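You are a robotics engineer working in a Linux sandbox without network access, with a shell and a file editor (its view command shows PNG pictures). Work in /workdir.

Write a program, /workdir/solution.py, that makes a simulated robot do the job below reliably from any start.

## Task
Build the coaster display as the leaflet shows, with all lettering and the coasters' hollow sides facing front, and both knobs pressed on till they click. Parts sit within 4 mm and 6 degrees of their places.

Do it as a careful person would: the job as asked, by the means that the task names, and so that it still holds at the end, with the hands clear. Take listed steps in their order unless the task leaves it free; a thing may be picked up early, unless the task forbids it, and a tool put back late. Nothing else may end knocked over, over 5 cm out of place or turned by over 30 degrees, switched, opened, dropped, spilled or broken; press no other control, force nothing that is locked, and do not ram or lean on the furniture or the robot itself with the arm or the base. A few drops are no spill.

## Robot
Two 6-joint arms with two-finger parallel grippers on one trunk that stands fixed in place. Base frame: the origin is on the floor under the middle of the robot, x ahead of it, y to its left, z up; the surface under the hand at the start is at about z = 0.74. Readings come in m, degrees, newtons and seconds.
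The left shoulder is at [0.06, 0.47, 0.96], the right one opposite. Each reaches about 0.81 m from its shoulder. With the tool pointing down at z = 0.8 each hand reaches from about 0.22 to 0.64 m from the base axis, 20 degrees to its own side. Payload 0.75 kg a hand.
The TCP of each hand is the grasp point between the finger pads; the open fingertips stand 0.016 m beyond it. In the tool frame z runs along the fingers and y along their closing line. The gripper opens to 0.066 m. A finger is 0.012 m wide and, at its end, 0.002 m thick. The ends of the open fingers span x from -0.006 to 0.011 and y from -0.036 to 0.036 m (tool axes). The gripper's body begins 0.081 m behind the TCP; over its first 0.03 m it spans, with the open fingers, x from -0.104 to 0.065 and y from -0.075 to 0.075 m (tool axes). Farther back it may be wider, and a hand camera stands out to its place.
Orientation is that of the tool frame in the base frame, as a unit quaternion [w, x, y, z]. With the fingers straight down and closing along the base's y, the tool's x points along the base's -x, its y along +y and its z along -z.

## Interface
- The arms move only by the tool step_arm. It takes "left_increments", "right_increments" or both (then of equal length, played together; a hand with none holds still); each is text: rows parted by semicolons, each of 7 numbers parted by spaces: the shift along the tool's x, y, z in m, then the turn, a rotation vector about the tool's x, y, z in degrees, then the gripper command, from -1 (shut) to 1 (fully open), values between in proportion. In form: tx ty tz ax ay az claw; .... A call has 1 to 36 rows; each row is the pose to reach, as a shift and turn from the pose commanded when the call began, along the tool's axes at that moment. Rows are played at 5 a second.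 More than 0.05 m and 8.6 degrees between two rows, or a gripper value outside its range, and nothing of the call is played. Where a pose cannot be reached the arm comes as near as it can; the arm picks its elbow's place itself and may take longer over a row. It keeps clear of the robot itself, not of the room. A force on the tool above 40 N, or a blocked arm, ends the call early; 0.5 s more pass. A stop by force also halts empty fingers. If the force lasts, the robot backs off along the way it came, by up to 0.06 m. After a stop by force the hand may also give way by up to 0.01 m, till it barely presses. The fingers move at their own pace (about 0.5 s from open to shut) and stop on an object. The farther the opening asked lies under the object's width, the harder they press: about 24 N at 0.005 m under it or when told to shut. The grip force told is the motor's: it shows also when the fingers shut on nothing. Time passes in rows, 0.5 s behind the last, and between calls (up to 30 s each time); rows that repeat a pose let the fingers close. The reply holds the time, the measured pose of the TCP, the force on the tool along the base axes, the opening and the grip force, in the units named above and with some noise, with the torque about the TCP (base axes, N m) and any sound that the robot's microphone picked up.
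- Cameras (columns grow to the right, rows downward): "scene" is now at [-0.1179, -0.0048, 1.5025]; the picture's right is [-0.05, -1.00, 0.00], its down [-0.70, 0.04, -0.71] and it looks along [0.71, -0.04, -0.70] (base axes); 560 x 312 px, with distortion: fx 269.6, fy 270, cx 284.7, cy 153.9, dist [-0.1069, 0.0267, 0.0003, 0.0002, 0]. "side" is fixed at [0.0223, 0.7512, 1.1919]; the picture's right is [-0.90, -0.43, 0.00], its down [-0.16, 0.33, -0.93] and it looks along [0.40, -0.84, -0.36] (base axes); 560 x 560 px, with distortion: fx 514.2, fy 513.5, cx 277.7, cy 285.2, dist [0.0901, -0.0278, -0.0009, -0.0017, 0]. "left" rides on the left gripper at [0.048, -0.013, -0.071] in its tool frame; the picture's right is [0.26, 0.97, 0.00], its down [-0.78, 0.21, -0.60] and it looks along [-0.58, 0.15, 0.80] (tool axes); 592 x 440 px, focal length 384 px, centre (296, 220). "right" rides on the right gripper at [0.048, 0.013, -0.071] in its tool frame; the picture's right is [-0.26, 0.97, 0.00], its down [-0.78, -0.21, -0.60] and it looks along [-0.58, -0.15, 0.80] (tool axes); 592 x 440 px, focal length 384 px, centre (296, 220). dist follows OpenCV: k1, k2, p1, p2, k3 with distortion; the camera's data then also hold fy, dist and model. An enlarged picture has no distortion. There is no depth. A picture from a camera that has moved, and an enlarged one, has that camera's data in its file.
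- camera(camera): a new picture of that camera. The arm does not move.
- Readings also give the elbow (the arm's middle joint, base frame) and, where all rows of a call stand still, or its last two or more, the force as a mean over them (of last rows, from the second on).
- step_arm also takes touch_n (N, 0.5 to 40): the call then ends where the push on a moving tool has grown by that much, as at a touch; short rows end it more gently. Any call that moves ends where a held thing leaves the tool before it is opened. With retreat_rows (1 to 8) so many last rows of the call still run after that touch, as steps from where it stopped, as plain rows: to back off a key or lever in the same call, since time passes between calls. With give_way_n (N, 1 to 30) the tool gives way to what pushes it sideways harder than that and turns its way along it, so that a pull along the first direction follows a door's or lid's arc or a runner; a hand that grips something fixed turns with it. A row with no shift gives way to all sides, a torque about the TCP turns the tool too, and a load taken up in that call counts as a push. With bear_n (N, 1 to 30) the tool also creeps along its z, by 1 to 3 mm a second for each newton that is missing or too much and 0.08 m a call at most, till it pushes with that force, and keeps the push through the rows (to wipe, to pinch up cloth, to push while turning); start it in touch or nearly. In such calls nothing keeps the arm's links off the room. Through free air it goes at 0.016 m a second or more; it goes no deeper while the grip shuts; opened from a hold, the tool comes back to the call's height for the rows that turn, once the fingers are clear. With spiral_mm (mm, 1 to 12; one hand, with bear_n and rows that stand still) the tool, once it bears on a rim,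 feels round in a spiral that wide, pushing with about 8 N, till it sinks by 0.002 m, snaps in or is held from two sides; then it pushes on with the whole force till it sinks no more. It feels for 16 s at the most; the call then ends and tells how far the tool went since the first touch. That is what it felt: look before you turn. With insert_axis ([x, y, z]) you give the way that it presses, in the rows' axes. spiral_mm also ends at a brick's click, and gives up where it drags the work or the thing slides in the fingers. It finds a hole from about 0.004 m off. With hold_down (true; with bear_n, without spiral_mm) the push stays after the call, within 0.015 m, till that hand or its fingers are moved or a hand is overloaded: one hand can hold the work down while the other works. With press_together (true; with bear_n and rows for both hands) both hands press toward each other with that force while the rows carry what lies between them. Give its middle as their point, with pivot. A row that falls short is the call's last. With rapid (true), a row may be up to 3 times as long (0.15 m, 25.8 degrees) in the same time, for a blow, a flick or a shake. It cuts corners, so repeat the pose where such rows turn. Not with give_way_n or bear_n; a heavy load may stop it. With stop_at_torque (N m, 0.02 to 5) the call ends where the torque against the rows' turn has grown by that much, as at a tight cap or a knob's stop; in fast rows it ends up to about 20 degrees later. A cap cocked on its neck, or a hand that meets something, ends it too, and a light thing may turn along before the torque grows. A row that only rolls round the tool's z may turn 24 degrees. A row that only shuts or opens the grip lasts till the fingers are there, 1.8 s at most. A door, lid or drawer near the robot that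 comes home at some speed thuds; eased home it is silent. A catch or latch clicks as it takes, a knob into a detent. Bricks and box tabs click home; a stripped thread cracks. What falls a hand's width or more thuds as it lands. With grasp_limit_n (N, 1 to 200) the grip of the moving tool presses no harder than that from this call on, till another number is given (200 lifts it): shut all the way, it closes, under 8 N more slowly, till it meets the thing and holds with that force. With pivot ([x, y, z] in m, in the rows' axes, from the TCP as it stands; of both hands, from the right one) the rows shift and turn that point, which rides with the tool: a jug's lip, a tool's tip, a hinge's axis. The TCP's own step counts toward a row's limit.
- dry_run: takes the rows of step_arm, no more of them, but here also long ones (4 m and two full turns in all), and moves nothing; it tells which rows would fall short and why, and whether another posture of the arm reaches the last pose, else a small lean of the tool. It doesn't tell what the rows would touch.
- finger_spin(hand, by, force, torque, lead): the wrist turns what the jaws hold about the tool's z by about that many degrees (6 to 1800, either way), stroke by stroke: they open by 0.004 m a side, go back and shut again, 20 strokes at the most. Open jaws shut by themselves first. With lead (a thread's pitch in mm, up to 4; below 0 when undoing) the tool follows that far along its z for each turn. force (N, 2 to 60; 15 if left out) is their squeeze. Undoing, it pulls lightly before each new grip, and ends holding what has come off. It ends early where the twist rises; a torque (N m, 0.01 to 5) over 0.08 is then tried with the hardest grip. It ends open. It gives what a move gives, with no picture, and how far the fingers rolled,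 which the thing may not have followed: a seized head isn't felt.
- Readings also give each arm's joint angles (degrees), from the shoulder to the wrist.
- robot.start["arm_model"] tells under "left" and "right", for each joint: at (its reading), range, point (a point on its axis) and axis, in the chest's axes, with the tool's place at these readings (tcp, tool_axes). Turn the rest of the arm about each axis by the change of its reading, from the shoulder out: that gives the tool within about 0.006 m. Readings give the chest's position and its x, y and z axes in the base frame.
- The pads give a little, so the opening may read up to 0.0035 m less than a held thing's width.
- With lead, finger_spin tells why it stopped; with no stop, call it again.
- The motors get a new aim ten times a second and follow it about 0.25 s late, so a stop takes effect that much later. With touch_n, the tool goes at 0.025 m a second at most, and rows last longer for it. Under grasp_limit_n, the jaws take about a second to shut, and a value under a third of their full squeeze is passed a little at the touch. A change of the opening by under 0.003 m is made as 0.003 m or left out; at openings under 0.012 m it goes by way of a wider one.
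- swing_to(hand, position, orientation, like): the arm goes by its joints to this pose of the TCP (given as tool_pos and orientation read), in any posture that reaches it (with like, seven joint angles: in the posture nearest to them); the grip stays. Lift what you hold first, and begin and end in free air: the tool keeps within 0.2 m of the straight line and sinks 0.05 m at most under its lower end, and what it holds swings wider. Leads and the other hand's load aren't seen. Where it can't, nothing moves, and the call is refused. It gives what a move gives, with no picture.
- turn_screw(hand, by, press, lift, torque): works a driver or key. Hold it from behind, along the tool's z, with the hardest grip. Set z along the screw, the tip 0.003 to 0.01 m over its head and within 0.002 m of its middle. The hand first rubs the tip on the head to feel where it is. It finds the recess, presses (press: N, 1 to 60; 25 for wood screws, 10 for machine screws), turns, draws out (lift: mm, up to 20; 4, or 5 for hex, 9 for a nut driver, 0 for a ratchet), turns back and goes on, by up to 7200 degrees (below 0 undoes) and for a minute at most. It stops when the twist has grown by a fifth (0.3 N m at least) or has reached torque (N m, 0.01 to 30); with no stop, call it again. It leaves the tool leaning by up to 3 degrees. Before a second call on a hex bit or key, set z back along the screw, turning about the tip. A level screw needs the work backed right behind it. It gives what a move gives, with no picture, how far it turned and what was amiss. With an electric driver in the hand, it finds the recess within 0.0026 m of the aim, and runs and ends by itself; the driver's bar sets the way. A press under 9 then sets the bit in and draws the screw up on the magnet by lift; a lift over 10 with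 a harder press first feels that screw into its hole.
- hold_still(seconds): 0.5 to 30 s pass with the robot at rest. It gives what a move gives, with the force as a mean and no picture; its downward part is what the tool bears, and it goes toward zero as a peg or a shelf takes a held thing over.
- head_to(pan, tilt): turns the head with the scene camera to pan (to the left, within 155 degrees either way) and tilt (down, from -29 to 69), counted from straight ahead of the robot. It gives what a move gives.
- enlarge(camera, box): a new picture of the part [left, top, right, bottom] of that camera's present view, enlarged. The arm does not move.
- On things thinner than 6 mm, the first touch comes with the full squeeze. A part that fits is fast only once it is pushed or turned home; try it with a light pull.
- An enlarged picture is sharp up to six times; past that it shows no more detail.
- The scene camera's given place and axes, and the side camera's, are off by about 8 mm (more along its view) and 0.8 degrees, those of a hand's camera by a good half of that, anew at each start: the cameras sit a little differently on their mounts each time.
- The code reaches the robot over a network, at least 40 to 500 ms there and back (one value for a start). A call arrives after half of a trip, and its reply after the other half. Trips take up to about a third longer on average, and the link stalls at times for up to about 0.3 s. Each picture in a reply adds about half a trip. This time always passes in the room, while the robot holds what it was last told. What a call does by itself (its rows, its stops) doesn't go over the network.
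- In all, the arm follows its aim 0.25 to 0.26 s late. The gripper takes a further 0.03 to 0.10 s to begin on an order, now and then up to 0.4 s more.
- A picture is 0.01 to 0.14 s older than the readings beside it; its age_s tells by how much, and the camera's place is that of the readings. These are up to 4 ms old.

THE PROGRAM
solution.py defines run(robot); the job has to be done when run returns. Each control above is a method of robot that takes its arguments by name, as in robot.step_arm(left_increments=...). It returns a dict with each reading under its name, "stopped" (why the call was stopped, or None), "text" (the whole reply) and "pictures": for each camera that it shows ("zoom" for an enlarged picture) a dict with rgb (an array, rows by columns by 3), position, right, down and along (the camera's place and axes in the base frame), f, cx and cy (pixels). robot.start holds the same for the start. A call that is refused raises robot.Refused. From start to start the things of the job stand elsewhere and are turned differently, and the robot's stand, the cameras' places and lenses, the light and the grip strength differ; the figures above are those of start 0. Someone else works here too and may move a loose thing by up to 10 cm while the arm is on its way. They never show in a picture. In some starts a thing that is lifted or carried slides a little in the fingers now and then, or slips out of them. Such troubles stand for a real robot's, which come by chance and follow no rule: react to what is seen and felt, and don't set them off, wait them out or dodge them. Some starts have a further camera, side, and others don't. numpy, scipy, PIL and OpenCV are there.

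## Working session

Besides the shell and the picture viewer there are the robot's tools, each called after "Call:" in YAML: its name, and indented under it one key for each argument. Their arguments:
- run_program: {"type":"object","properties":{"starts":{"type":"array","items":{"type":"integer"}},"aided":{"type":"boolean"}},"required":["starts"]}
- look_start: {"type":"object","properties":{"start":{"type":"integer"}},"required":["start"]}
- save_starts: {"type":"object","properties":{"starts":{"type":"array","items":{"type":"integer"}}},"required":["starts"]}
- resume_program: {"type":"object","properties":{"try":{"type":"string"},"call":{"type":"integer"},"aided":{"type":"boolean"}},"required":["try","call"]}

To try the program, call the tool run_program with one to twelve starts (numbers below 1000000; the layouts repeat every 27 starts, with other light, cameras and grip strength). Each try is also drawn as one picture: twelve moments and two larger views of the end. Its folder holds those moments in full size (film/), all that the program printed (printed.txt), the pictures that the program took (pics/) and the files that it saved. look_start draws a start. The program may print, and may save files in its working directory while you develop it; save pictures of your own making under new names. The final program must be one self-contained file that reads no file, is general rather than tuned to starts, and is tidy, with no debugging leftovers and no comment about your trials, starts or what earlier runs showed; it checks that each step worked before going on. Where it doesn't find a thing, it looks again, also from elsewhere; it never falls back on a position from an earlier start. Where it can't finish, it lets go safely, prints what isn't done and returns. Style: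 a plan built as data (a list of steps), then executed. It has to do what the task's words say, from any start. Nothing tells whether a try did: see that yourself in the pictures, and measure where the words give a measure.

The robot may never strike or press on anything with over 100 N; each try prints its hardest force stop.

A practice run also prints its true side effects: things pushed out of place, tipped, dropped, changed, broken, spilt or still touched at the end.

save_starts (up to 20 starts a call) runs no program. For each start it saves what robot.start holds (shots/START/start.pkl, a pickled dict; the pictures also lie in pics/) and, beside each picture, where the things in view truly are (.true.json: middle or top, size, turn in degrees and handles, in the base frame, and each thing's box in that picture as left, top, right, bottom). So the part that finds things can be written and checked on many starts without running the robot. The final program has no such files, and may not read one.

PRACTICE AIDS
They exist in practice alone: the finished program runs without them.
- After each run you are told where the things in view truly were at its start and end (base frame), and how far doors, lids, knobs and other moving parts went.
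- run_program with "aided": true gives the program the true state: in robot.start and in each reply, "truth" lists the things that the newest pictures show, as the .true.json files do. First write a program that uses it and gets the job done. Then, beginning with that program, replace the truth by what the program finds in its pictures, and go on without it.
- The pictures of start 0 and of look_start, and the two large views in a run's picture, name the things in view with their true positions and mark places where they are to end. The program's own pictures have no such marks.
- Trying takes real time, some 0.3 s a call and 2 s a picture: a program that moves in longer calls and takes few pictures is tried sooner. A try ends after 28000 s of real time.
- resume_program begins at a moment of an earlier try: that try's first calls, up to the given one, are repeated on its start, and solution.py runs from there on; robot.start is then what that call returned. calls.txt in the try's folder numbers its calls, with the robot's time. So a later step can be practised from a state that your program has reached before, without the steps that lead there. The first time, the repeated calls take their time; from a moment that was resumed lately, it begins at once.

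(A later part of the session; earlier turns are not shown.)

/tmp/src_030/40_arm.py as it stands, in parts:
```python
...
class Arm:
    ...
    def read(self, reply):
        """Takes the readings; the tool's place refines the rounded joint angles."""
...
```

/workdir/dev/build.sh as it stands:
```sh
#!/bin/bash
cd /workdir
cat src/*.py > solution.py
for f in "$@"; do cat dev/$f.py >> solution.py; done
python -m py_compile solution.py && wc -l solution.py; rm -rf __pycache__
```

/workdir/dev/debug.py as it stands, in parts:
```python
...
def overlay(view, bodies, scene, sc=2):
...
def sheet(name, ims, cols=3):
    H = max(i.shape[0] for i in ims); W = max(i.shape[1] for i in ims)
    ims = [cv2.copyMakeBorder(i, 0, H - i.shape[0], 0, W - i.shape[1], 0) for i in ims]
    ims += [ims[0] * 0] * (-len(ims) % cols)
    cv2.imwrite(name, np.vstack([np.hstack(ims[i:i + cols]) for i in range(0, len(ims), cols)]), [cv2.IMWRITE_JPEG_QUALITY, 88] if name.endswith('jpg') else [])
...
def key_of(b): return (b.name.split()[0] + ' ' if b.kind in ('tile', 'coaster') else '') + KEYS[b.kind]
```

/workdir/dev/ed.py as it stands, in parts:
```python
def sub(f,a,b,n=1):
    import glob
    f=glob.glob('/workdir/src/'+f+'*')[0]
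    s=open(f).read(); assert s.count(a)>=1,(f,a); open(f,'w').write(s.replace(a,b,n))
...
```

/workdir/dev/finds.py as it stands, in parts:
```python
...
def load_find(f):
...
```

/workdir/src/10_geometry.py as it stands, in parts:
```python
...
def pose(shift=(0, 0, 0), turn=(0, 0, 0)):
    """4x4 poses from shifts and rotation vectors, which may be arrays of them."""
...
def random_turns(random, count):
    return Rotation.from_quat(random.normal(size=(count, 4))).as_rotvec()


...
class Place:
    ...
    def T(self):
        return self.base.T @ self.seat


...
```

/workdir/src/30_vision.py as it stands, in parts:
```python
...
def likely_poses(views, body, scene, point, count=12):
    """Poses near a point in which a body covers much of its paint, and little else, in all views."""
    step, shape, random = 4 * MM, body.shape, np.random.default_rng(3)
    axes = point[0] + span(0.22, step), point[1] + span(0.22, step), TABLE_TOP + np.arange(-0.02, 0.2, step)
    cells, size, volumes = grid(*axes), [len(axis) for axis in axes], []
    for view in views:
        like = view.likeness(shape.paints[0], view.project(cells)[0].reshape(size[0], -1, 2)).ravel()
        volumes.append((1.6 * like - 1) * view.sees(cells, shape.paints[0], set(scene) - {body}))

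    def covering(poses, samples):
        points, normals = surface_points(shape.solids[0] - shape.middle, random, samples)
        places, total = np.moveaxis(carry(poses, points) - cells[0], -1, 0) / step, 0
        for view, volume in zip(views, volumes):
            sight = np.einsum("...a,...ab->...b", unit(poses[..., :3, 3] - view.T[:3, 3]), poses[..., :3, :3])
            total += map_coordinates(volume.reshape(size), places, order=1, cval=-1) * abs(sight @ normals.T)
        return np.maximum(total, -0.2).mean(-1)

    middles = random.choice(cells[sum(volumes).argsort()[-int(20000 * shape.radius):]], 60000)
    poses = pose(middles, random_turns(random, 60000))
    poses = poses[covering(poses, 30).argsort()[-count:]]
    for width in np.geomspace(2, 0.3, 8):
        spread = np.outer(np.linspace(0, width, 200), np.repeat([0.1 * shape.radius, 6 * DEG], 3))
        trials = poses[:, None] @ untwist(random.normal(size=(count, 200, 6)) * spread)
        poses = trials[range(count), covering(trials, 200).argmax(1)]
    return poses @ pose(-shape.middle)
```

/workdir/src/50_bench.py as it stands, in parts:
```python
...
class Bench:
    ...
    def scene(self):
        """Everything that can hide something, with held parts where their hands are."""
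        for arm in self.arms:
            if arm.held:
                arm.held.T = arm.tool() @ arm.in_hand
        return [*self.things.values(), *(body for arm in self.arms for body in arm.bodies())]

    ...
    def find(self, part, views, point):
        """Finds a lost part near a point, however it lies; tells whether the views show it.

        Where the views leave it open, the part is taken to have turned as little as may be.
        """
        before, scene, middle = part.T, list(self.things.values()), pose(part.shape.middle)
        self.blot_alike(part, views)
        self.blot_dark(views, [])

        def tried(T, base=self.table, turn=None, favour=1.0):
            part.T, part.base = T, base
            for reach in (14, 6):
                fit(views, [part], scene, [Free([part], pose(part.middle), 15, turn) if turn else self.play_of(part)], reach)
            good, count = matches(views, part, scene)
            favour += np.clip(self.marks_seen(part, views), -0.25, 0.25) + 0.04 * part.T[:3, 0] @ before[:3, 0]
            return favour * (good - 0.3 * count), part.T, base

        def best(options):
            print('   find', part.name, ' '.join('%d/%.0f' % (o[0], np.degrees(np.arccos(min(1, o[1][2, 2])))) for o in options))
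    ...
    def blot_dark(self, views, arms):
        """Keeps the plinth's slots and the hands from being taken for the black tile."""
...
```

```bash
cd /workdir; cat src/90_plan.py; diff <(sed -n '/^def likely_poses/,$p' /tmp/src_030/30_vision.py) /dev/null | head -40; cat dev/ed.py
```

```text
# ---------------------------------------------------------------------------
# The steps
# ---------------------------------------------------------------------------

def building_site(bench):
    """Where on the board the plinth is within easy reach of both hands."""
    board = bench["board"]
    x, y = board.T[:2, 3] / MM
    turned = abs(heading(bench["plinth"].T)) > np.pi / 2
    return Place(board, at(max(-100, 360 - x), np.clip(-y, -35, 35), PLINTH_HEIGHT, 180 * turned))


def place_of(bench, name):
    """The place of a part in the display; post 1 and knob 1 go on the robot's right."""
    plinth, (kind, *number) = bench["plinth"], name.split()
    sink = KINDS[bench[name].kind].sink * MM
    if kind == "knob":
        return Place(bench[f"post {number[0]}"], inv(SEATS["post 1"]) @ SEATS["knob 1"], sink)
    if kind == "post" and plinth.T[1, 1] < 0:
        name = f"post {3 - int(number[0])}"
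    return Place(plinth, SEATS[name], sink)


def find_things(bench):
    for arm in bench.arms:
        bench.machine.swing(arm, HOME)
    for pan, tilt in ((0, 52), (14, 48), (-14, 48), (0, 60)):
        bench.turn_head(pan, tilt)
        if bench.survey():
            return
    bench.things.clear()
    raise Failed("the kit is not in sight")


def views_of(bench, point, paint):
    """Pictures of a place from four sides and from the head, for seeking a paint."""
    arm, views = bench.arms[int(point[1] < 0)], []
    make_room(bench, arm)
    bench.machine.grip([arm], FULL_OPENING)
    x, y = np.clip([point[0], abs(point[1])], [0.38, 0.1], [0.55, 0.4])
    for q in viewpoints(bench, arm, point, ([x - 0.2, y - 0.2, 0.93], [x + 0.12, y + 0.2, 1.1]), 4):
        travel(bench, arm, q)
        views.append(bench.hand_view(arm, around=101))
        for finger in arm.bodies()[:2]:
            views[-1].blot(paint, finger.points)
    travel(bench, arm, HOME)
    return views + [bench.zoom(point[None], 0.25)]


def hunt(bench, part):
    """Looks for a lost part where it was last, and then all along the board."""
    for point in (part.middle, *bench.on_board([0], (220, 440, 0, -220, -440))):
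        if bench.find(part, views_of(bench, point, part.shape.paints[0]), point):
            return
    raise Failed(f"the {part.name} is nowhere to be seen")


def locate(bench, name):
    """Makes sure that a loose part is where the model has it, and that a bar stands upright."""
    part = bench[name]
    if bench.is_loose(part):
        views = [bench.zoom(part.points, 0.12)]
        bench.follow(part, views)
        if agreement(views, part, bench.scene()) < SEEN:
            part.origin, part.base = Place(part.base, inv(part.base.T) @ part.T), None
    if part.base is None:
        hunt(bench, part)
    if part.kind in BARS and not part.upright:
        set_upright(bench, part, parkings(bench, part))
        hunt(bench, part)
        if not part.upright:
            raise Failed(f"the {name} still lies on its side")


def parkings(bench, bar):
    """Free places for a bar beside the board, each with the cost of mounting it from there."""
    site = building_site(bench)
    spots = [Place(bench.table, at(10, side * y, -BOARD_THICKNESS, yaw))
             for side in (1, -1) for y in (445, 505) for yaw in (90, -90)]
    return onward_costs(bench, bar, spots, Place(site.base, site.seat @ SEATS[bar.name]),
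                        [*bench.pile(bench["plinth"]), bench["riser"], bench["sign"]])


def set_upright(bench, part, spots):
    """Picks up a part that has fallen over, turns it from hand to hand, and stands it in a spot."""
    pick = best_pick(bench, part, fallen_grasp(part))
    ways = ways_on(bench, bench.other(pick.arm), part, spots)
    if not ways:
        raise Failed(f"there is no room to stand the {part.name} up")
    take(bench, part, pick)
    offer, way = best_meeting(bench, pick.arm, ways)
    hand_over(bench, pick.arm, offer, way)
    put(bench, way.arm, way.place)


def set_aside(bench, name):
    """Moves a part out of the plinth's way, if it is in it."""
    locate(bench, name)
    part, plinth, site = bench[name], bench["plinth"], building_site(bench)
    points = carry(part.T, skin(part.shape))
    sweep_of_plinth = [Body(PLINTH, T) for T in between(plinth.T, site.T, np.linspace(0, 1, 5))]
    if clearance(points[None], np.zeros(len(points)), sweep_of_plinth)[0] > (0.012 if part.kind == "knob" else 0.039):
        return
    if part.kind == "knob":
        spots = [Place(bench["board"], at(x, y)) for x in (0, 45) for y in (290, 330, 370)]
        spots = [(spot, 0) for spot in spots if is_free(bench, part, spot)]
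    else:
        spots = parkings(bench, part)
    move(bench, part, best_stopover(bench, part, spots))


def draw_plinth_near(bench):
    """Brings the plinth within reach; feet that stand off the board are first lifted onto it."""
    plinth, inward = bench["plinth"], -bench["board"].T[:3, 0]
    if tilt_of(plinth) > 2 * DEG:
        if bench.overhang() > 12 * MM:
            slide_plinth(bench, shifted(plinth.T, inward * (bench.overhang() + 4 * MM)))
        slide_plinth(bench, shifted(levelled(plinth), inward * (bench.overhang() + 35 * MM)), lifted=True)
    site = building_site(bench).T
    if norm(plinth.points - carry(site, PLINTH.points)).max() > 25 * MM:
        slide_plinth(bench, site)


def stopovers(bench, part):
    """Places on the display where one hand can leave a part for the other."""
    if part.kind == "knob":
        if bench["plinth"].T[0, 0] > 0:
            return [Place(bench["plinth"], at(-44, y)) for y in (-178, -140, -105, 105, 140, 178)]
        return [Place(bench["sign"], at(0, y, 40)) for y in span(120, 40)]
    return [place_of(bench, other.name) for other in bench.things.values()
            if other.kind == part.kind and other is not part]


def is_mounted(bench, name):
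    part, place = bench[name], place_of(bench, name)
    return part.base is place.base and norm((part.T - place.T)[:3, 3]) < 6 * MM


def bring_nearer(bench, part, place):
    """Moves a part to a spot from which it gets to its place far more easily, if there is one."""
    direct = best_carry(bench, part, part.T, place).cost
    if direct > 2.5:
        spots = onward_costs(bench, part, stopovers(bench, part), place)
        detour = best_stopover(bench, part, spots)
        if min(direct, detour.cost) > 9 and part.kind in ("post", "tile") and not part.upright:
            set_upright(bench, part, [(place, 0), *spots])
        elif detour.cost < direct:
            move(bench, part, detour)


def mount(bench, name):
    """Puts a part in its place in the display."""
    locate(bench, name)
    part, place = bench[name], place_of(bench, name)
    if not is_mounted(bench, name):
        bring_nearer(bench, part, place)
    if not is_mounted(bench, name):
        move(bench, part, best_carry(bench, part, part.T, place))


def inspect(bench):
    """Looks over the finished display, with the hands clear of it."""
    withdraw(bench)
    views = [bench.zoom(carry(bench["plinth"].T, block((-65, 65), (0, y), (0, 200)) * MM))
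             for y in (200, -200)]
    bench.blot_dark(views, [])
    bench.adjust(views, [], 6)
    for name in SEATS:
        good, count = matches(views, bench[name], bench.scene())
        print('  inspect', name, round(good), count, mmdeg(inv(place_of(bench, name).T) @ bench[name].T))
        if not is_mounted(bench, name) or count > 40 and good < SEEN * count:
            raise Failed(f"the {name} is not in its place")


# Each step is an action and the parts that it is done to, one by one.
PLAN = [
    (find_things,),
    (calibrate,),
    (locate, "knob 1", "knob 2"),
    (set_aside, "riser", "sign", "knob 1", "knob 2"),
    (draw_plinth_near,),
    (mount, "riser"),
    (mount, "post 1", "post 2"),
    (mount, "black tile", "white tile"),
    (mount, "purple coaster", "blue coaster", "green coaster"),
    (mount, "yellow coaster", "orange coaster", "red coaster"),
    (mount, "sign"),
    (mount, "knob 1", "knob 2"),
    (inspect,),
]
TRIES = 4


def recover(bench):
    """Frees the hands, takes them home and looks again where things are; tells whether it has."""
    for _ in range(TRIES):
        try:
            for arm in bench.arms:
                free_hand(bench, arm)
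            if bench.things:
                withdraw(bench)
                bench.review()
            return True
        except Failed as trouble:
            print(f"Trouble: {trouble}.")
    return False


def attempt(bench, action, *names):
    """Tries an action a few times, and tells whether it has worked."""
    for _ in range(TRIES):
        try:
            action(bench, *names)
            return True
        except Failed as trouble:
            print(f"Trouble: {trouble}.")
            if not recover(bench):
                break
    return False


def farthest_first(bench, names):
    """The order in which parts from one rack need not be carried over one another."""
    rack = np.mean([bench[name].T[1, 3] for name in names])
    return sorted(names, key=lambda name: -abs(place_of(bench, name).T[1, 3] - rack))


def execute(bench):
    """Works through the plan, and returns the steps that are left undone."""
    for number, (action, *names) in enumerate(PLAN):
        if action is mount and bench[names[0]].kind != "knob":
            names = farthest_first(bench, names)
        for done in range(max(1, len(names))):
            if not attempt(bench, action, *names[done:done + 1]):
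                return [(action, *names[done:]), *PLAN[number + 1:]]
    return []


def run(robot):
    undone = execute(Bench(Machine(robot)))
    for action, *names in undone:
        print("Not done:", action.__name__.replace("_", " "), ", ".join(names))
    if not undone:
        print("The display is built.")
1,23d0
< def likely_poses(views, body, scene, point, count=12):
<     """Poses near a point in which a body fills space that looks like its paint from all sides."""
<     step, shape, random = 4 * MM, body.shape, np.random.default_rng(3)
<     axes = point[0] + span(0.22, step), point[1] + span(0.22, step), TABLE_TOP + np.arange(0, 0.2, step)
<     cells, votes = grid(*axes), 0
<     for view in views:
<         like = view.likeness(shape.paints[0], view.project(cells)[0].reshape(len(axes[0]), -1, 2))
<         votes += (1.6 * like.ravel() - 1) * view.sees(cells, shape.paints[0], set(scene) - {body})
<     volume = np.maximum(votes, -0.5).reshape([len(axis) for axis in axes])
<     inner = random.uniform(shape.points.min(0), shape.points.max(0), (400, 3))
<     inner = inner[clearance(inner[:, None], np.zeros(1), [Body(shape, np.eye(4))]) < 0][:60] - shape.middle
< 
<     def filling(poses):
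<         places = np.moveaxis(carry(poses, inner) - cells[0], -1, 0) / step
<         return map_coordinates(volume, places, order=1, cval=-0.5).mean(-1)
< 
<     poses = pose(random.choice(cells[votes.argsort()[-2000:]], 60000), random_turns(random, 60000))
<     poses = poses[filling(poses).argsort()[-count:]]
<     for size in np.geomspace(1, 0.1, 8):
<         spread = np.outer(np.linspace(0, 2 * size, 300), np.repeat([0.1 * shape.radius, 5 * DEG], 3))
<         trials = poses[:, None] @ untwist(random.normal(size=(count, 300, 6)) * spread)
<         poses = trials[range(count), filling(trials).argmax(1)]
<     return poses @ pose(-shape.middle)
def sub(f,a,b,n=1):
    import glob
    f=glob.glob('/workdir/src/'+f+'*')[0]
    s=open(f).read(); assert s.count(a)>=1,(f,a); open(f,'w').write(s.replace(a,b,n))
def cut(f,a,b,new=''):
    import glob
    f=glob.glob('/workdir/src/'+f+'*')[0]
    s=open(f).read(); i=s.index(a); j=s.index(b,i) if b else len(s); open(f,'w').write(s[:i]+new+s[j:])
```

```bash
cd /workdir; cat dev/finds.py; ls dev/finds | wc -l; cat dev/debug.py | head -80
```

```text
exec(open('/workdir/dev/replay.py').read())
def load_find(f):
    d=pickle.load(open(f,'rb'))
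    class R: start=pickle.load(open('/workdir/shots/2/start.pkl','rb'))
    b=Bench(Machine(R)); restore(b,d['state']); b.table.name=''
    part=b[d['name']]; part.origin,part.target=[p and Place(b.things.get(p[0],b.table),p[1],p[2]) for p in d['places']]
    views=[View(v,v['T'],v['white'],101 if v is not d['views'][-1] else 31) for v in d['views']]; arm=b.arms[int(d['point'][1]<0)]
    for v,q in zip(views,d['qs']):
        for finger in arm.bodies(q)[:2]: v.blot(part.shape.paint[0],finger.points)
    return b,part,views,d
def near(v,part,b):
    im=overlay(v,[part],b.scene(),2); c,dep=v.project(part.middle); r=max(40,1.6*part.shape.radius*v.focal/max(dep,.1))*2
    return cv2.warpAffine(im,np.array([[150/r,0,150-c[0]*2*150/r],[0,150/r,150-c[1]*2*150/r]]),(300,300),flags=cv2.INTER_AREA)
if __name__=='__main__':
  ims=[]
  for f in sorted(sum((glob.glob('/workdir/dev/finds/*%s*.pkl'%a) for a in sys.argv[1:]),[])):
    b,part,views,d=load_find(f); t0=time.time(); print(f.split('/')[-1])
    ok=b.find(part,views,d['point'])
    print('  =>',ok,part.middle,'tilt %.0f'%np.degrees(np.arccos(min(1,part.T[2,2]))),{(*t['centre'],t['yaw'],t['tilt']) for t in d['truth'] if key_of(part) in t['name']},'%.0f s'%(time.time()-t0))
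    ims+=[near(v,part,b) for v in views]+[np.zeros((300,300,3),'u1')]*(5-len(views))
  sheet('/workdir/dev/a.png',ims,5)
45


# ======================= development hooks =======================
import pickle, time, os
np.set_printoptions(precision=2, suppress=True, linewidth=170)
def overlay(view, bodies, scene, sc=2):
    im = (np.clip((view.rgb / view.white)[..., ::-1], 0, 1.25) * 204).astype('u1')
    im = cv2.resize(im, None, fx=sc, fy=sc, interpolation=cv2.INTER_CUBIC)
    for line in outlines([view], bodies, scene, 4):
        off, w = line.edges(3)
        for u, o, k in zip(line.pixels(line.body.T), off, w):
            col = (255, 255, 0) if k > .2 and abs(o) < 1.3 else (255, 0, 255)
            cv2.circle(im, tuple(np.round(((u + .5) * sc - .5) * 8).astype(int)), 6, col, -1, cv2.LINE_AA, 3)
    return im
def sheet(name, ims, cols=3):
    H = max(i.shape[0] for i in ims); W = max(i.shape[1] for i in ims)
    ims = [cv2.copyMakeBorder(i, 0, H - i.shape[0], 0, W - i.shape[1], 0) for i in ims]
    ims += [ims[0] * 0] * (-len(ims) % cols)
    cv2.imwrite(name, np.vstack([np.hstack(ims[i:i + cols]) for i in range(0, len(ims), cols)]), [cv2.IMWRITE_JPEG_QUALITY, 88] if name.endswith('jpg') else [])
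def mmdeg(T): return twist(T) / np.repeat([MM, DEG], 3)
KEYS = {'tile': 'price tile', 'coaster': 'display coaster', 'plinth': 'plinth', 'riser': 'riser', 'sign': 'header', 'board': 'board', 'post': 'sign post', 'knob': 'knob'}
def truth_error(bench, truth, names=None):
    tb = [t for t in truth if 'board' in t['name']]
    if not tb: return 'no board'
    tb = tb[0]; B = pose([*tb['centre'][:2], .749], Z * np.radians(tb['yaw'] + 90)); out = []
    for n, b in bench.things.items():
        if names and n not in names: continue
        key = key_of(b)
        mine = carry(inv(bench['board'].T), b.middle[None])[0]
        c = [carry(inv(B), np.array([t['centre']]))[0] for t in truth if key in t['name']]
        if c and n != 'board':
            e = min((mine - x for x in c), key=norm) / MM
            out.append('%s(%.0f %.0f %.0f)' % (n.replace(' ', '')[:6], *e))
    return ' '.join(out)
class Recorder:
    def __init__(s, robot): s.r = robot; s.start = robot.start; s.Refused = robot.Refused; s.log = []; s.truth = robot.start.get('truth'); s.t = 0; s.file = open('rec.pkl', 'wb'); pickle.dump(robot.start, s.file)
    def __getattr__(s, name):
        def f(**k):
            r = getattr(s.r, name)(**k); s.log.append(name); pickle.dump((name, k, r), s.file)
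            s.t = r.get('t', s.t)
            if r.get('truth'): s.truth = r['truth']
            return r
        return f
    def save(s): s.file.close()
LOOKS = []; STATES = []
def trace():
    old_fit, old_look = fit, Bench.look
    last = {}
    def f(views, *a, **k):
        last['v'] = views; return old_fit(views, *a, **k)
    globals()['fit'] = f
    def look(self, arm, part, *a, **k):
        self.scene(); before = part.T.copy(); A = arm.T.copy(); tool = arm.tool()
        R = self.machine.robot
        STATES.append((pickle.dumps(state_of(self)), R.i if hasattr(type(R), 'is_replay') else len(R.log), arm.side, part.name, a, k))
        r = old_look(self, arm, part, *a, **k)
        n = len(LOOKS)
        print('   look', n, part.name, '%.2f' % r, 'part', mmdeg(inv(before) @ part.T), 'arm', (arm.tool() - tool)[:3, 3] / MM)
        ims = [overlay(v, self.things.values(), self.scene(), 1) for v in last['v']]
        ims = [cv2.resize(i, None, fx=330 / i.shape[0], fy=330 / i.shape[0], interpolation=cv2.INTER_AREA) for i in ims]
        im = np.hstack(ims); cv2.putText(im, '%d %s %.2f' % (n, part.name, r), (4, 16), 0, .55, (0, 255, 0), 2)
        LOOKS.append(cv2.imencode('.jpg', im, [cv2.IMWRITE_JPEG_QUALITY, 92])[1])
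        return r
    Bench.look = look
def dump(b):
    pickle.dump(LOOKS, open('looks.pkl', 'wb')); pickle.dump(STATES, open('states.pkl', 'wb'))
    pickle.dump(state_of(b), open('state.pkl', 'wb'))
def state_of(b):
    return dict(table=b.table.T if b.table else np.eye(4), head=b.head, white=b.white, things=[(x.name, x.kind, x.T, x.base and x.base.name) for x in b.things.values()],
                arms=[{**{k: v for k, v in vars(a).items() if k != 'kind'}, 'held': a.held and a.held.name} for a in b.arms])
def restore(b, st):
    b.head, b.white, b.table = st['head'], st['white'], Body(SURROUNDINGS, st['table'])
    for n, k, T, base in st['things']:
        b.add(n, k, coaster_shape(n.split()[0]) if k == 'coaster' else tile_shape(n.split()[0]) if k == 'tile' else globals()[k.upper()], T)
    for n, k, T, base in st['things']: b[n].base = b.things.get(base)
    for a, d in zip(b.arms, st['arms']): vars(a).update(d); a.held = a.held and b[a.held]; a.kind = a.held and KINDS[a.held.kind]
def key_of(b): return (b.name.split()[0] + ' ' if b.kind in ('tile', 'coaster') else '') + KEYS[b.kind]
```

```bash
cd /workdir; cp -r src /tmp/src_031; python - <<'E'
exec(open('dev/ed.py').read())
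sub('30','''    middles = random.choice(cells[sum(volumes).argsort()[-int(20000 * shape.radius):]], 60000)
    poses = pose(middles, random_turns(random, 60000))
''','''    middles = random.choice(cells[sum(volumes).argsort()[-int(NC * shape.radius):]], 60000)
    poses = pose(middles, random_turns(random, 60000))
''')
E
cat > /tmp/e1.py <<'E'
import sys
sys.argv=['x']
__name__='x'
exec(open('/workdir/dev/finds.py').read())
b,part,views,d=load_find('/workdir/dev/finds/030_start111_03.pkl')
print({(*t['centre'],t['yaw'],t['tilt']) for t in d['truth'] if key_of(part) in t['name']}, d['point'])
for NC in (20000,5000,2000):
    b,part,views,d=load_find('/workdir/dev/finds/030_start111_03.pkl')
    print(NC, b.find(part,views,d['point']), part.middle)
sheet('/workdir/dev/a.png',[overlay(v,[part],b.scene(),1) for v in views],3)
E
dev/build.sh debug; python /tmp/e1.py
```

```text
2295 solution.py
{(0.569, 0.344, 0.852, -89.0, 0), (0.449, -0.031, 0.831, 164.0, 40)} [ 0.41 -0.01  0.82]
   find post 1 -36/94 -53/69 -49/77 -35/103 -33/107 -52/105 -42/108 -16/93 -74/98 -37/113 -5/81 -33/98
   find post 1 -13/77 -41/20 -7/99 -24/159 -33/0 -58/1
   found 49.595436 194 0.0 [191.78 226.07 789.56  96.03 -35.02  38.96]
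20000 False [ 0.41 -0.01  0.82]
   find post 1 -30/64 -67/115 -19/67 -84/90 -55/106 -24/71 -31/110 -45/109 -31/104 -18/91 -5/90 -28/118
   find post 1 -3/86 -47/54 2/93 -43/125 -32/0 -58/1
   found 57.151657 179 0.0 [209.7   17.   765.46 -92.99  10.92  11.21]
5000 False [ 0.41 -0.01  0.82]
   find post 1 -35/88 -48/87 -84/90 -34/117 -25/92 -17/119 -64/118 -55/108 -45/79 -38/105 -40/109 -27/67
   find post 1 -13/111 -34/84 16/83 -36/94 -22/0 -58/1
   found 81.27684 210 0.0 [237.1    8.03 689.83 -82.09 -16.94 -18.6 ]
2000 False [ 0.41 -0.01  0.82]
```

View /workdir/dev/a.png

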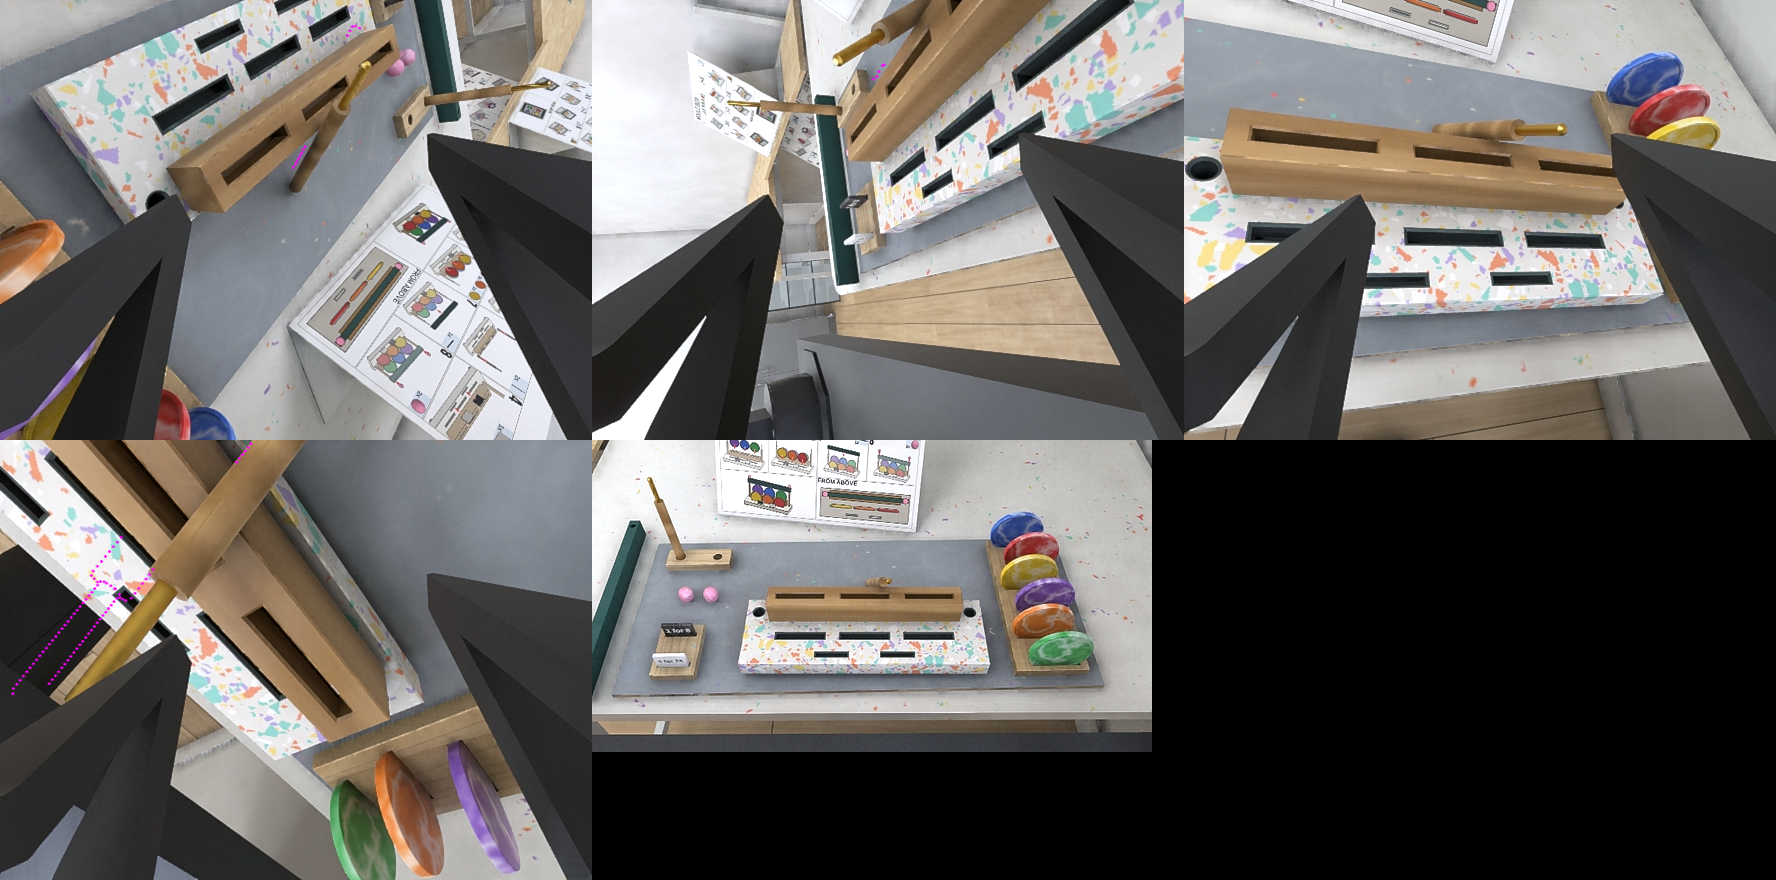

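```bash
cd /workdir; python - <<'E'
exec(open('dev/ed.py').read())
sub('30','int(NC * shape.radius)','int(20000 * shape.radius)')
sub('50','''        self.blot_dark(views, [])

        def tried''','''        self.blot_dark(views, [])
        point = np.maximum(point, self["board"].T[0, 3] * X + [0.02, -1, 0])

        def tried''')
E
cat > /tmp/e1.py <<'E'
import sys
sys.argv=['x']
__name__='x'
exec(open('/workdir/dev/finds.py').read())
b,part,views,d=load_find('/workdir/dev/finds/030_start111_03.pkl')
print({(*t['centre'],t['yaw'],t['tilt']) for t in d['truth'] if key_of(part) in t['name']}, d['point'], b['board'].T[:3,3])
print(b.find(part,views,d['point']), part.middle)
E
dev/build.sh debug; python /tmp/e1.py
```

```text
2296 solution.py
{(0.569, 0.344, 0.852, -89.0, 0), (0.449, -0.031, 0.831, 164.0, 40)} [ 0.41 -0.01  0.82] [0.45 0.01 0.75]
   find post 1 180/40 196/40 196/40 200/40 201/40 95/140 196/40 193/40 200/40 99/140 188/40 191/40
   find post 1 196/40 -19/101 65/140 -3/90 -53/1 -58/1
   found 275.2608 289 0.0 [502.26  -6.5  752.78  33.48 -27.14 -72.9 ]
True [ 0.44 -0.02  0.83]
```

```bash
cd /workdir; timeout 560 python dev/finds.py 028_ 029_ 030_ 2>&1 | grep -E '=>|pkl' | paste - - | cut -c1-190
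```

```text
028_start107_01.pkl	  => True [ 0.51 -0.58  0.76] tilt 0 {(0.529, -0.564, 0.763, 10.0, 0)} 9 s
028_start107_02.pkl	  => True [0.59 0.03 0.81] tilt 89 {(0.602, 0.048, 0.811, 152.0, 90)} 9 s
028_start107_03.pkl	  => False [ 0.52 -0.56  0.77] tilt 39 {(0.555, -0.58, 0.75, -167.0, 90)} 9 s
028_start107_04.pkl	  => True [0.52 0.09 0.76] tilt 89 {(0.532, 0.107, 0.757, 24.0, 90), (0.613, 0.288, 0.852, -89.0, 0)} 7 s
028_start107_05.pkl	  => True [0.55 0.04 0.76] tilt 0 {(0.376, -0.205, 0.977, 138.0, 0), (0.565, 0.058, 0.762, -7.0, 0)} 8 s
028_start83_01.pkl	  => True [ 0.44 -0.51  0.76] tilt 91 {(0.44, -0.495, 0.76, 4.0, 90)} 7 s
028_start83_02.pkl	  => True [ 0.43 -0.44  0.75] tilt 89 {(0.431, -0.43, 0.75, 4.0, 90)} 7 s
028_start83_03.pkl	  => True [ 0.44 -0.44  0.75] tilt 88 {(0.436, -0.431, 0.75, -2.0, 90)} 7 s
028_start83_04.pkl	  => True [0.47 0.43 0.76] tilt 91 {(0.453, 0.447, 0.76, 180.0, 90)} 8 s
029_start110_01.pkl	  => True [ 0.37 -0.    0.77] tilt 0 {(0.376, 0.001, 0.771, -82.0, 0)} 9 s
029_start110_02.pkl	  => True [ 0.31 -0.01  0.76] tilt 93 {(0.322, -0.01, 0.759, -89.0, 90)} 8 s
029_start110_03.pkl	  => True [0.62 0.27 0.76] tilt 100 {(0.524, 0.341, 0.852, -89.0, 0), (0.633, 0.272, 0.76, -88.0, 99)} 7 s
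029_start122_01.pkl	  => True [ 0.42 -0.06  0.77] tilt 0 {(0.425, -0.051, 0.771, -99.0, 0)} 9 s
029_start134_01.pkl	  => True [ 0.43 -0.14  0.77] tilt 0 {(0.451, -0.13, 0.771, 93.0, 0)} 9 s
029_start134_02.pkl	  => True [ 0.37 -0.06  0.77] tilt 0 {(0.392, -0.055, 0.769, -81.0, 0)} 8 s
029_start134_03.pkl	  => False [ 0.49 -0.11  0.83] tilt 33 {(0.538, 0.181, 0.779, -161.0, 78), (0.613, 0.288, 0.852, -89.0, 0)} 7 s
029_start134_04.pkl	  => False [0.29 0.03 0.91] tilt 69 {(0.538, 0.181, 0.779, -161.0, 78), (0.613, 0.288, 0.852, -89.0, 0)} 7 s
029_start134_05.pkl	  => True [0.52 0.17 0.78] tilt 77 {(0.538, 0.181, 0.779, -161.0, 78), (0.613, 0.288, 0.852, -89.0, 0)} 8 s
029_start134_06.pkl	  => True [0.52 0.06 0.76] tilt 0 {(0.387, -0.207, 0.977, -23.0, 0), (0.534, 0.066, 0.762, -32.0, 0)} 9 s
029_start143_01.pkl	  => True [0.49 0.42 0.76] tilt 0 {(0.486, 0.425, 0.763, -1.0, 0)} 9 s
029_start143_02.pkl	  => True [ 0.36 -0.02  0.77] tilt 0 {(0.354, -0.013, 0.769, -97.0, 0)} 10 s
029_start143_03.pkl	  => True [0.46 0.22 0.76] tilt 86 {(0.59, 0.328, 0.852, -91.0, 0), (0.453, 0.229, 0.764, -119.0, 86)} 10 s
029_start143_04.pkl	  => True [0.54 0.04 0.76] tilt 93 {(0.413, -0.175, 0.977, -128.0, 0), (0.53, 0.046, 0.762, 140.0, 90)} 10 s
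029_start83_01.pkl	  => True [ 0.38 -0.02  0.77] tilt 0 {(0.37, -0.01, 0.771, -96.0, 0)} 10 s
030_start110_01.pkl	  => True [ 0.37 -0.    0.77] tilt 0 {(0.376, 0.002, 0.771, -82.0, 0)} 11 s
030_start110_02.pkl	  => True [ 0.28 -0.01  0.77] tilt 0 {(0.292, -0.007, 0.769, -89.0, 0)} 9 s
030_start110_03.pkl	  => True [0.52 0.27 0.85] tilt 0 {(0.524, 0.341, 0.852, -89.0, 0), (0.525, 0.271, 0.852, -121.0, 0)} 8 s
030_start110_04.pkl	  => True [0.42 0.34 0.76] tilt 0 {(0.42, -0.176, 0.977, -63.0, 0), (0.429, 0.342, 0.762, -94.0, 0)} 7 s
030_start111_01.pkl	  => True [ 0.47 -0.44  0.76] tilt 0 {(0.478, -0.45, 0.763, -5.0, 0)} 10 s
030_start111_02.pkl	  => True [0.34 0.01 0.77] tilt 0 {(0.35, -0.004, 0.769, -88.0, 0)} 9 s
030_start111_03.pkl	  => True [ 0.44 -0.02  0.83] tilt 40 {(0.569, 0.344, 0.852, -89.0, 0), (0.449, -0.031, 0.831, 164.0, 40)} 10 s
030_start111_04.pkl	  => True [0.38 0.31 0.78] tilt 18 {(0.389, 0.298, 0.78, -89.0, 18)} 8 s
030_start122_01.pkl	  => True [ 0.42 -0.06  0.77] tilt 0 {(0.426, -0.051, 0.771, -99.0, 0)} 11 s
030_start122_02.pkl	  => True [ 0.47 -0.67  0.75] tilt 89 {(0.479, -0.665, 0.75, -178.0, 90)} 12 s
030_start150_01.pkl	  => True [ 0.37 -0.03  0.77] tilt 0 {(0.364, -0.029, 0.771, -96.0, 0)} 10 s
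030_start150_02.pkl	  => True [0.41 0.51 0.75] tilt 93 {(0.406, 0.515, 0.75, -165.0, 90)} 10 s
030_start150_03.pkl	  => True [ 0.42 -0.53  0.76] tilt 0 {(0.419, -0.529, 0.76, 1.0, 0)} 10 s
030_start150_04.pkl	  => True [0.52 0.24 0.85] tilt 0 {(0.514, 0.315, 0.852, -89.0, 0), (0.515, 0.244, 0.852, -103.0, 0)} 9 s
030_start150_05.pkl	  => True [0.42 0.29 0.76] tilt 0 {(0.415, -0.184, 0.977, 165.0, 0), (0.41, 0.288, 0.762, -62.0, 0)} 9 s
030_start161_01.pkl	  => True [ 0.46 -0.14  0.77] tilt 0 {(0.471, -0.123, 0.771, 94.0, 0)} 11 s
030_start161_02.pkl	  => True [ 0.38 -0.06  0.77] tilt 0 {(0.386, -0.046, 0.769, -85.0, 0)} 10 s
030_start161_03.pkl	  => True [0.73 0.23 0.75] tilt 94 {(0.612, 0.288, 0.852, -89.0, 0), (0.729, 0.252, 0.751, -42.0, 94)} 9 s
030_start83_01.pkl	  => True [ 0.38 -0.02  0.77] tilt 0 {(0.372, -0.008, 0.771, -96.0, 0)} 12 s
030_start83_02.pkl	  => True [ 0.44 -0.46  0.76] tilt 0 {(0.438, -0.45, 0.76, -1.0, 0)} 11 s
030_start83_03.pkl	  => True [ 0.64 -0.09  0.75] tilt 91 {(0.524, 0.341, 0.852, -89.0, 0), (0.629, -0.073, 0.748, 168.0, 90)} 10 s
```

```bash
cd /workdir; dev/build.sh debug t3 t4
```

```text
2355 solution.py
```

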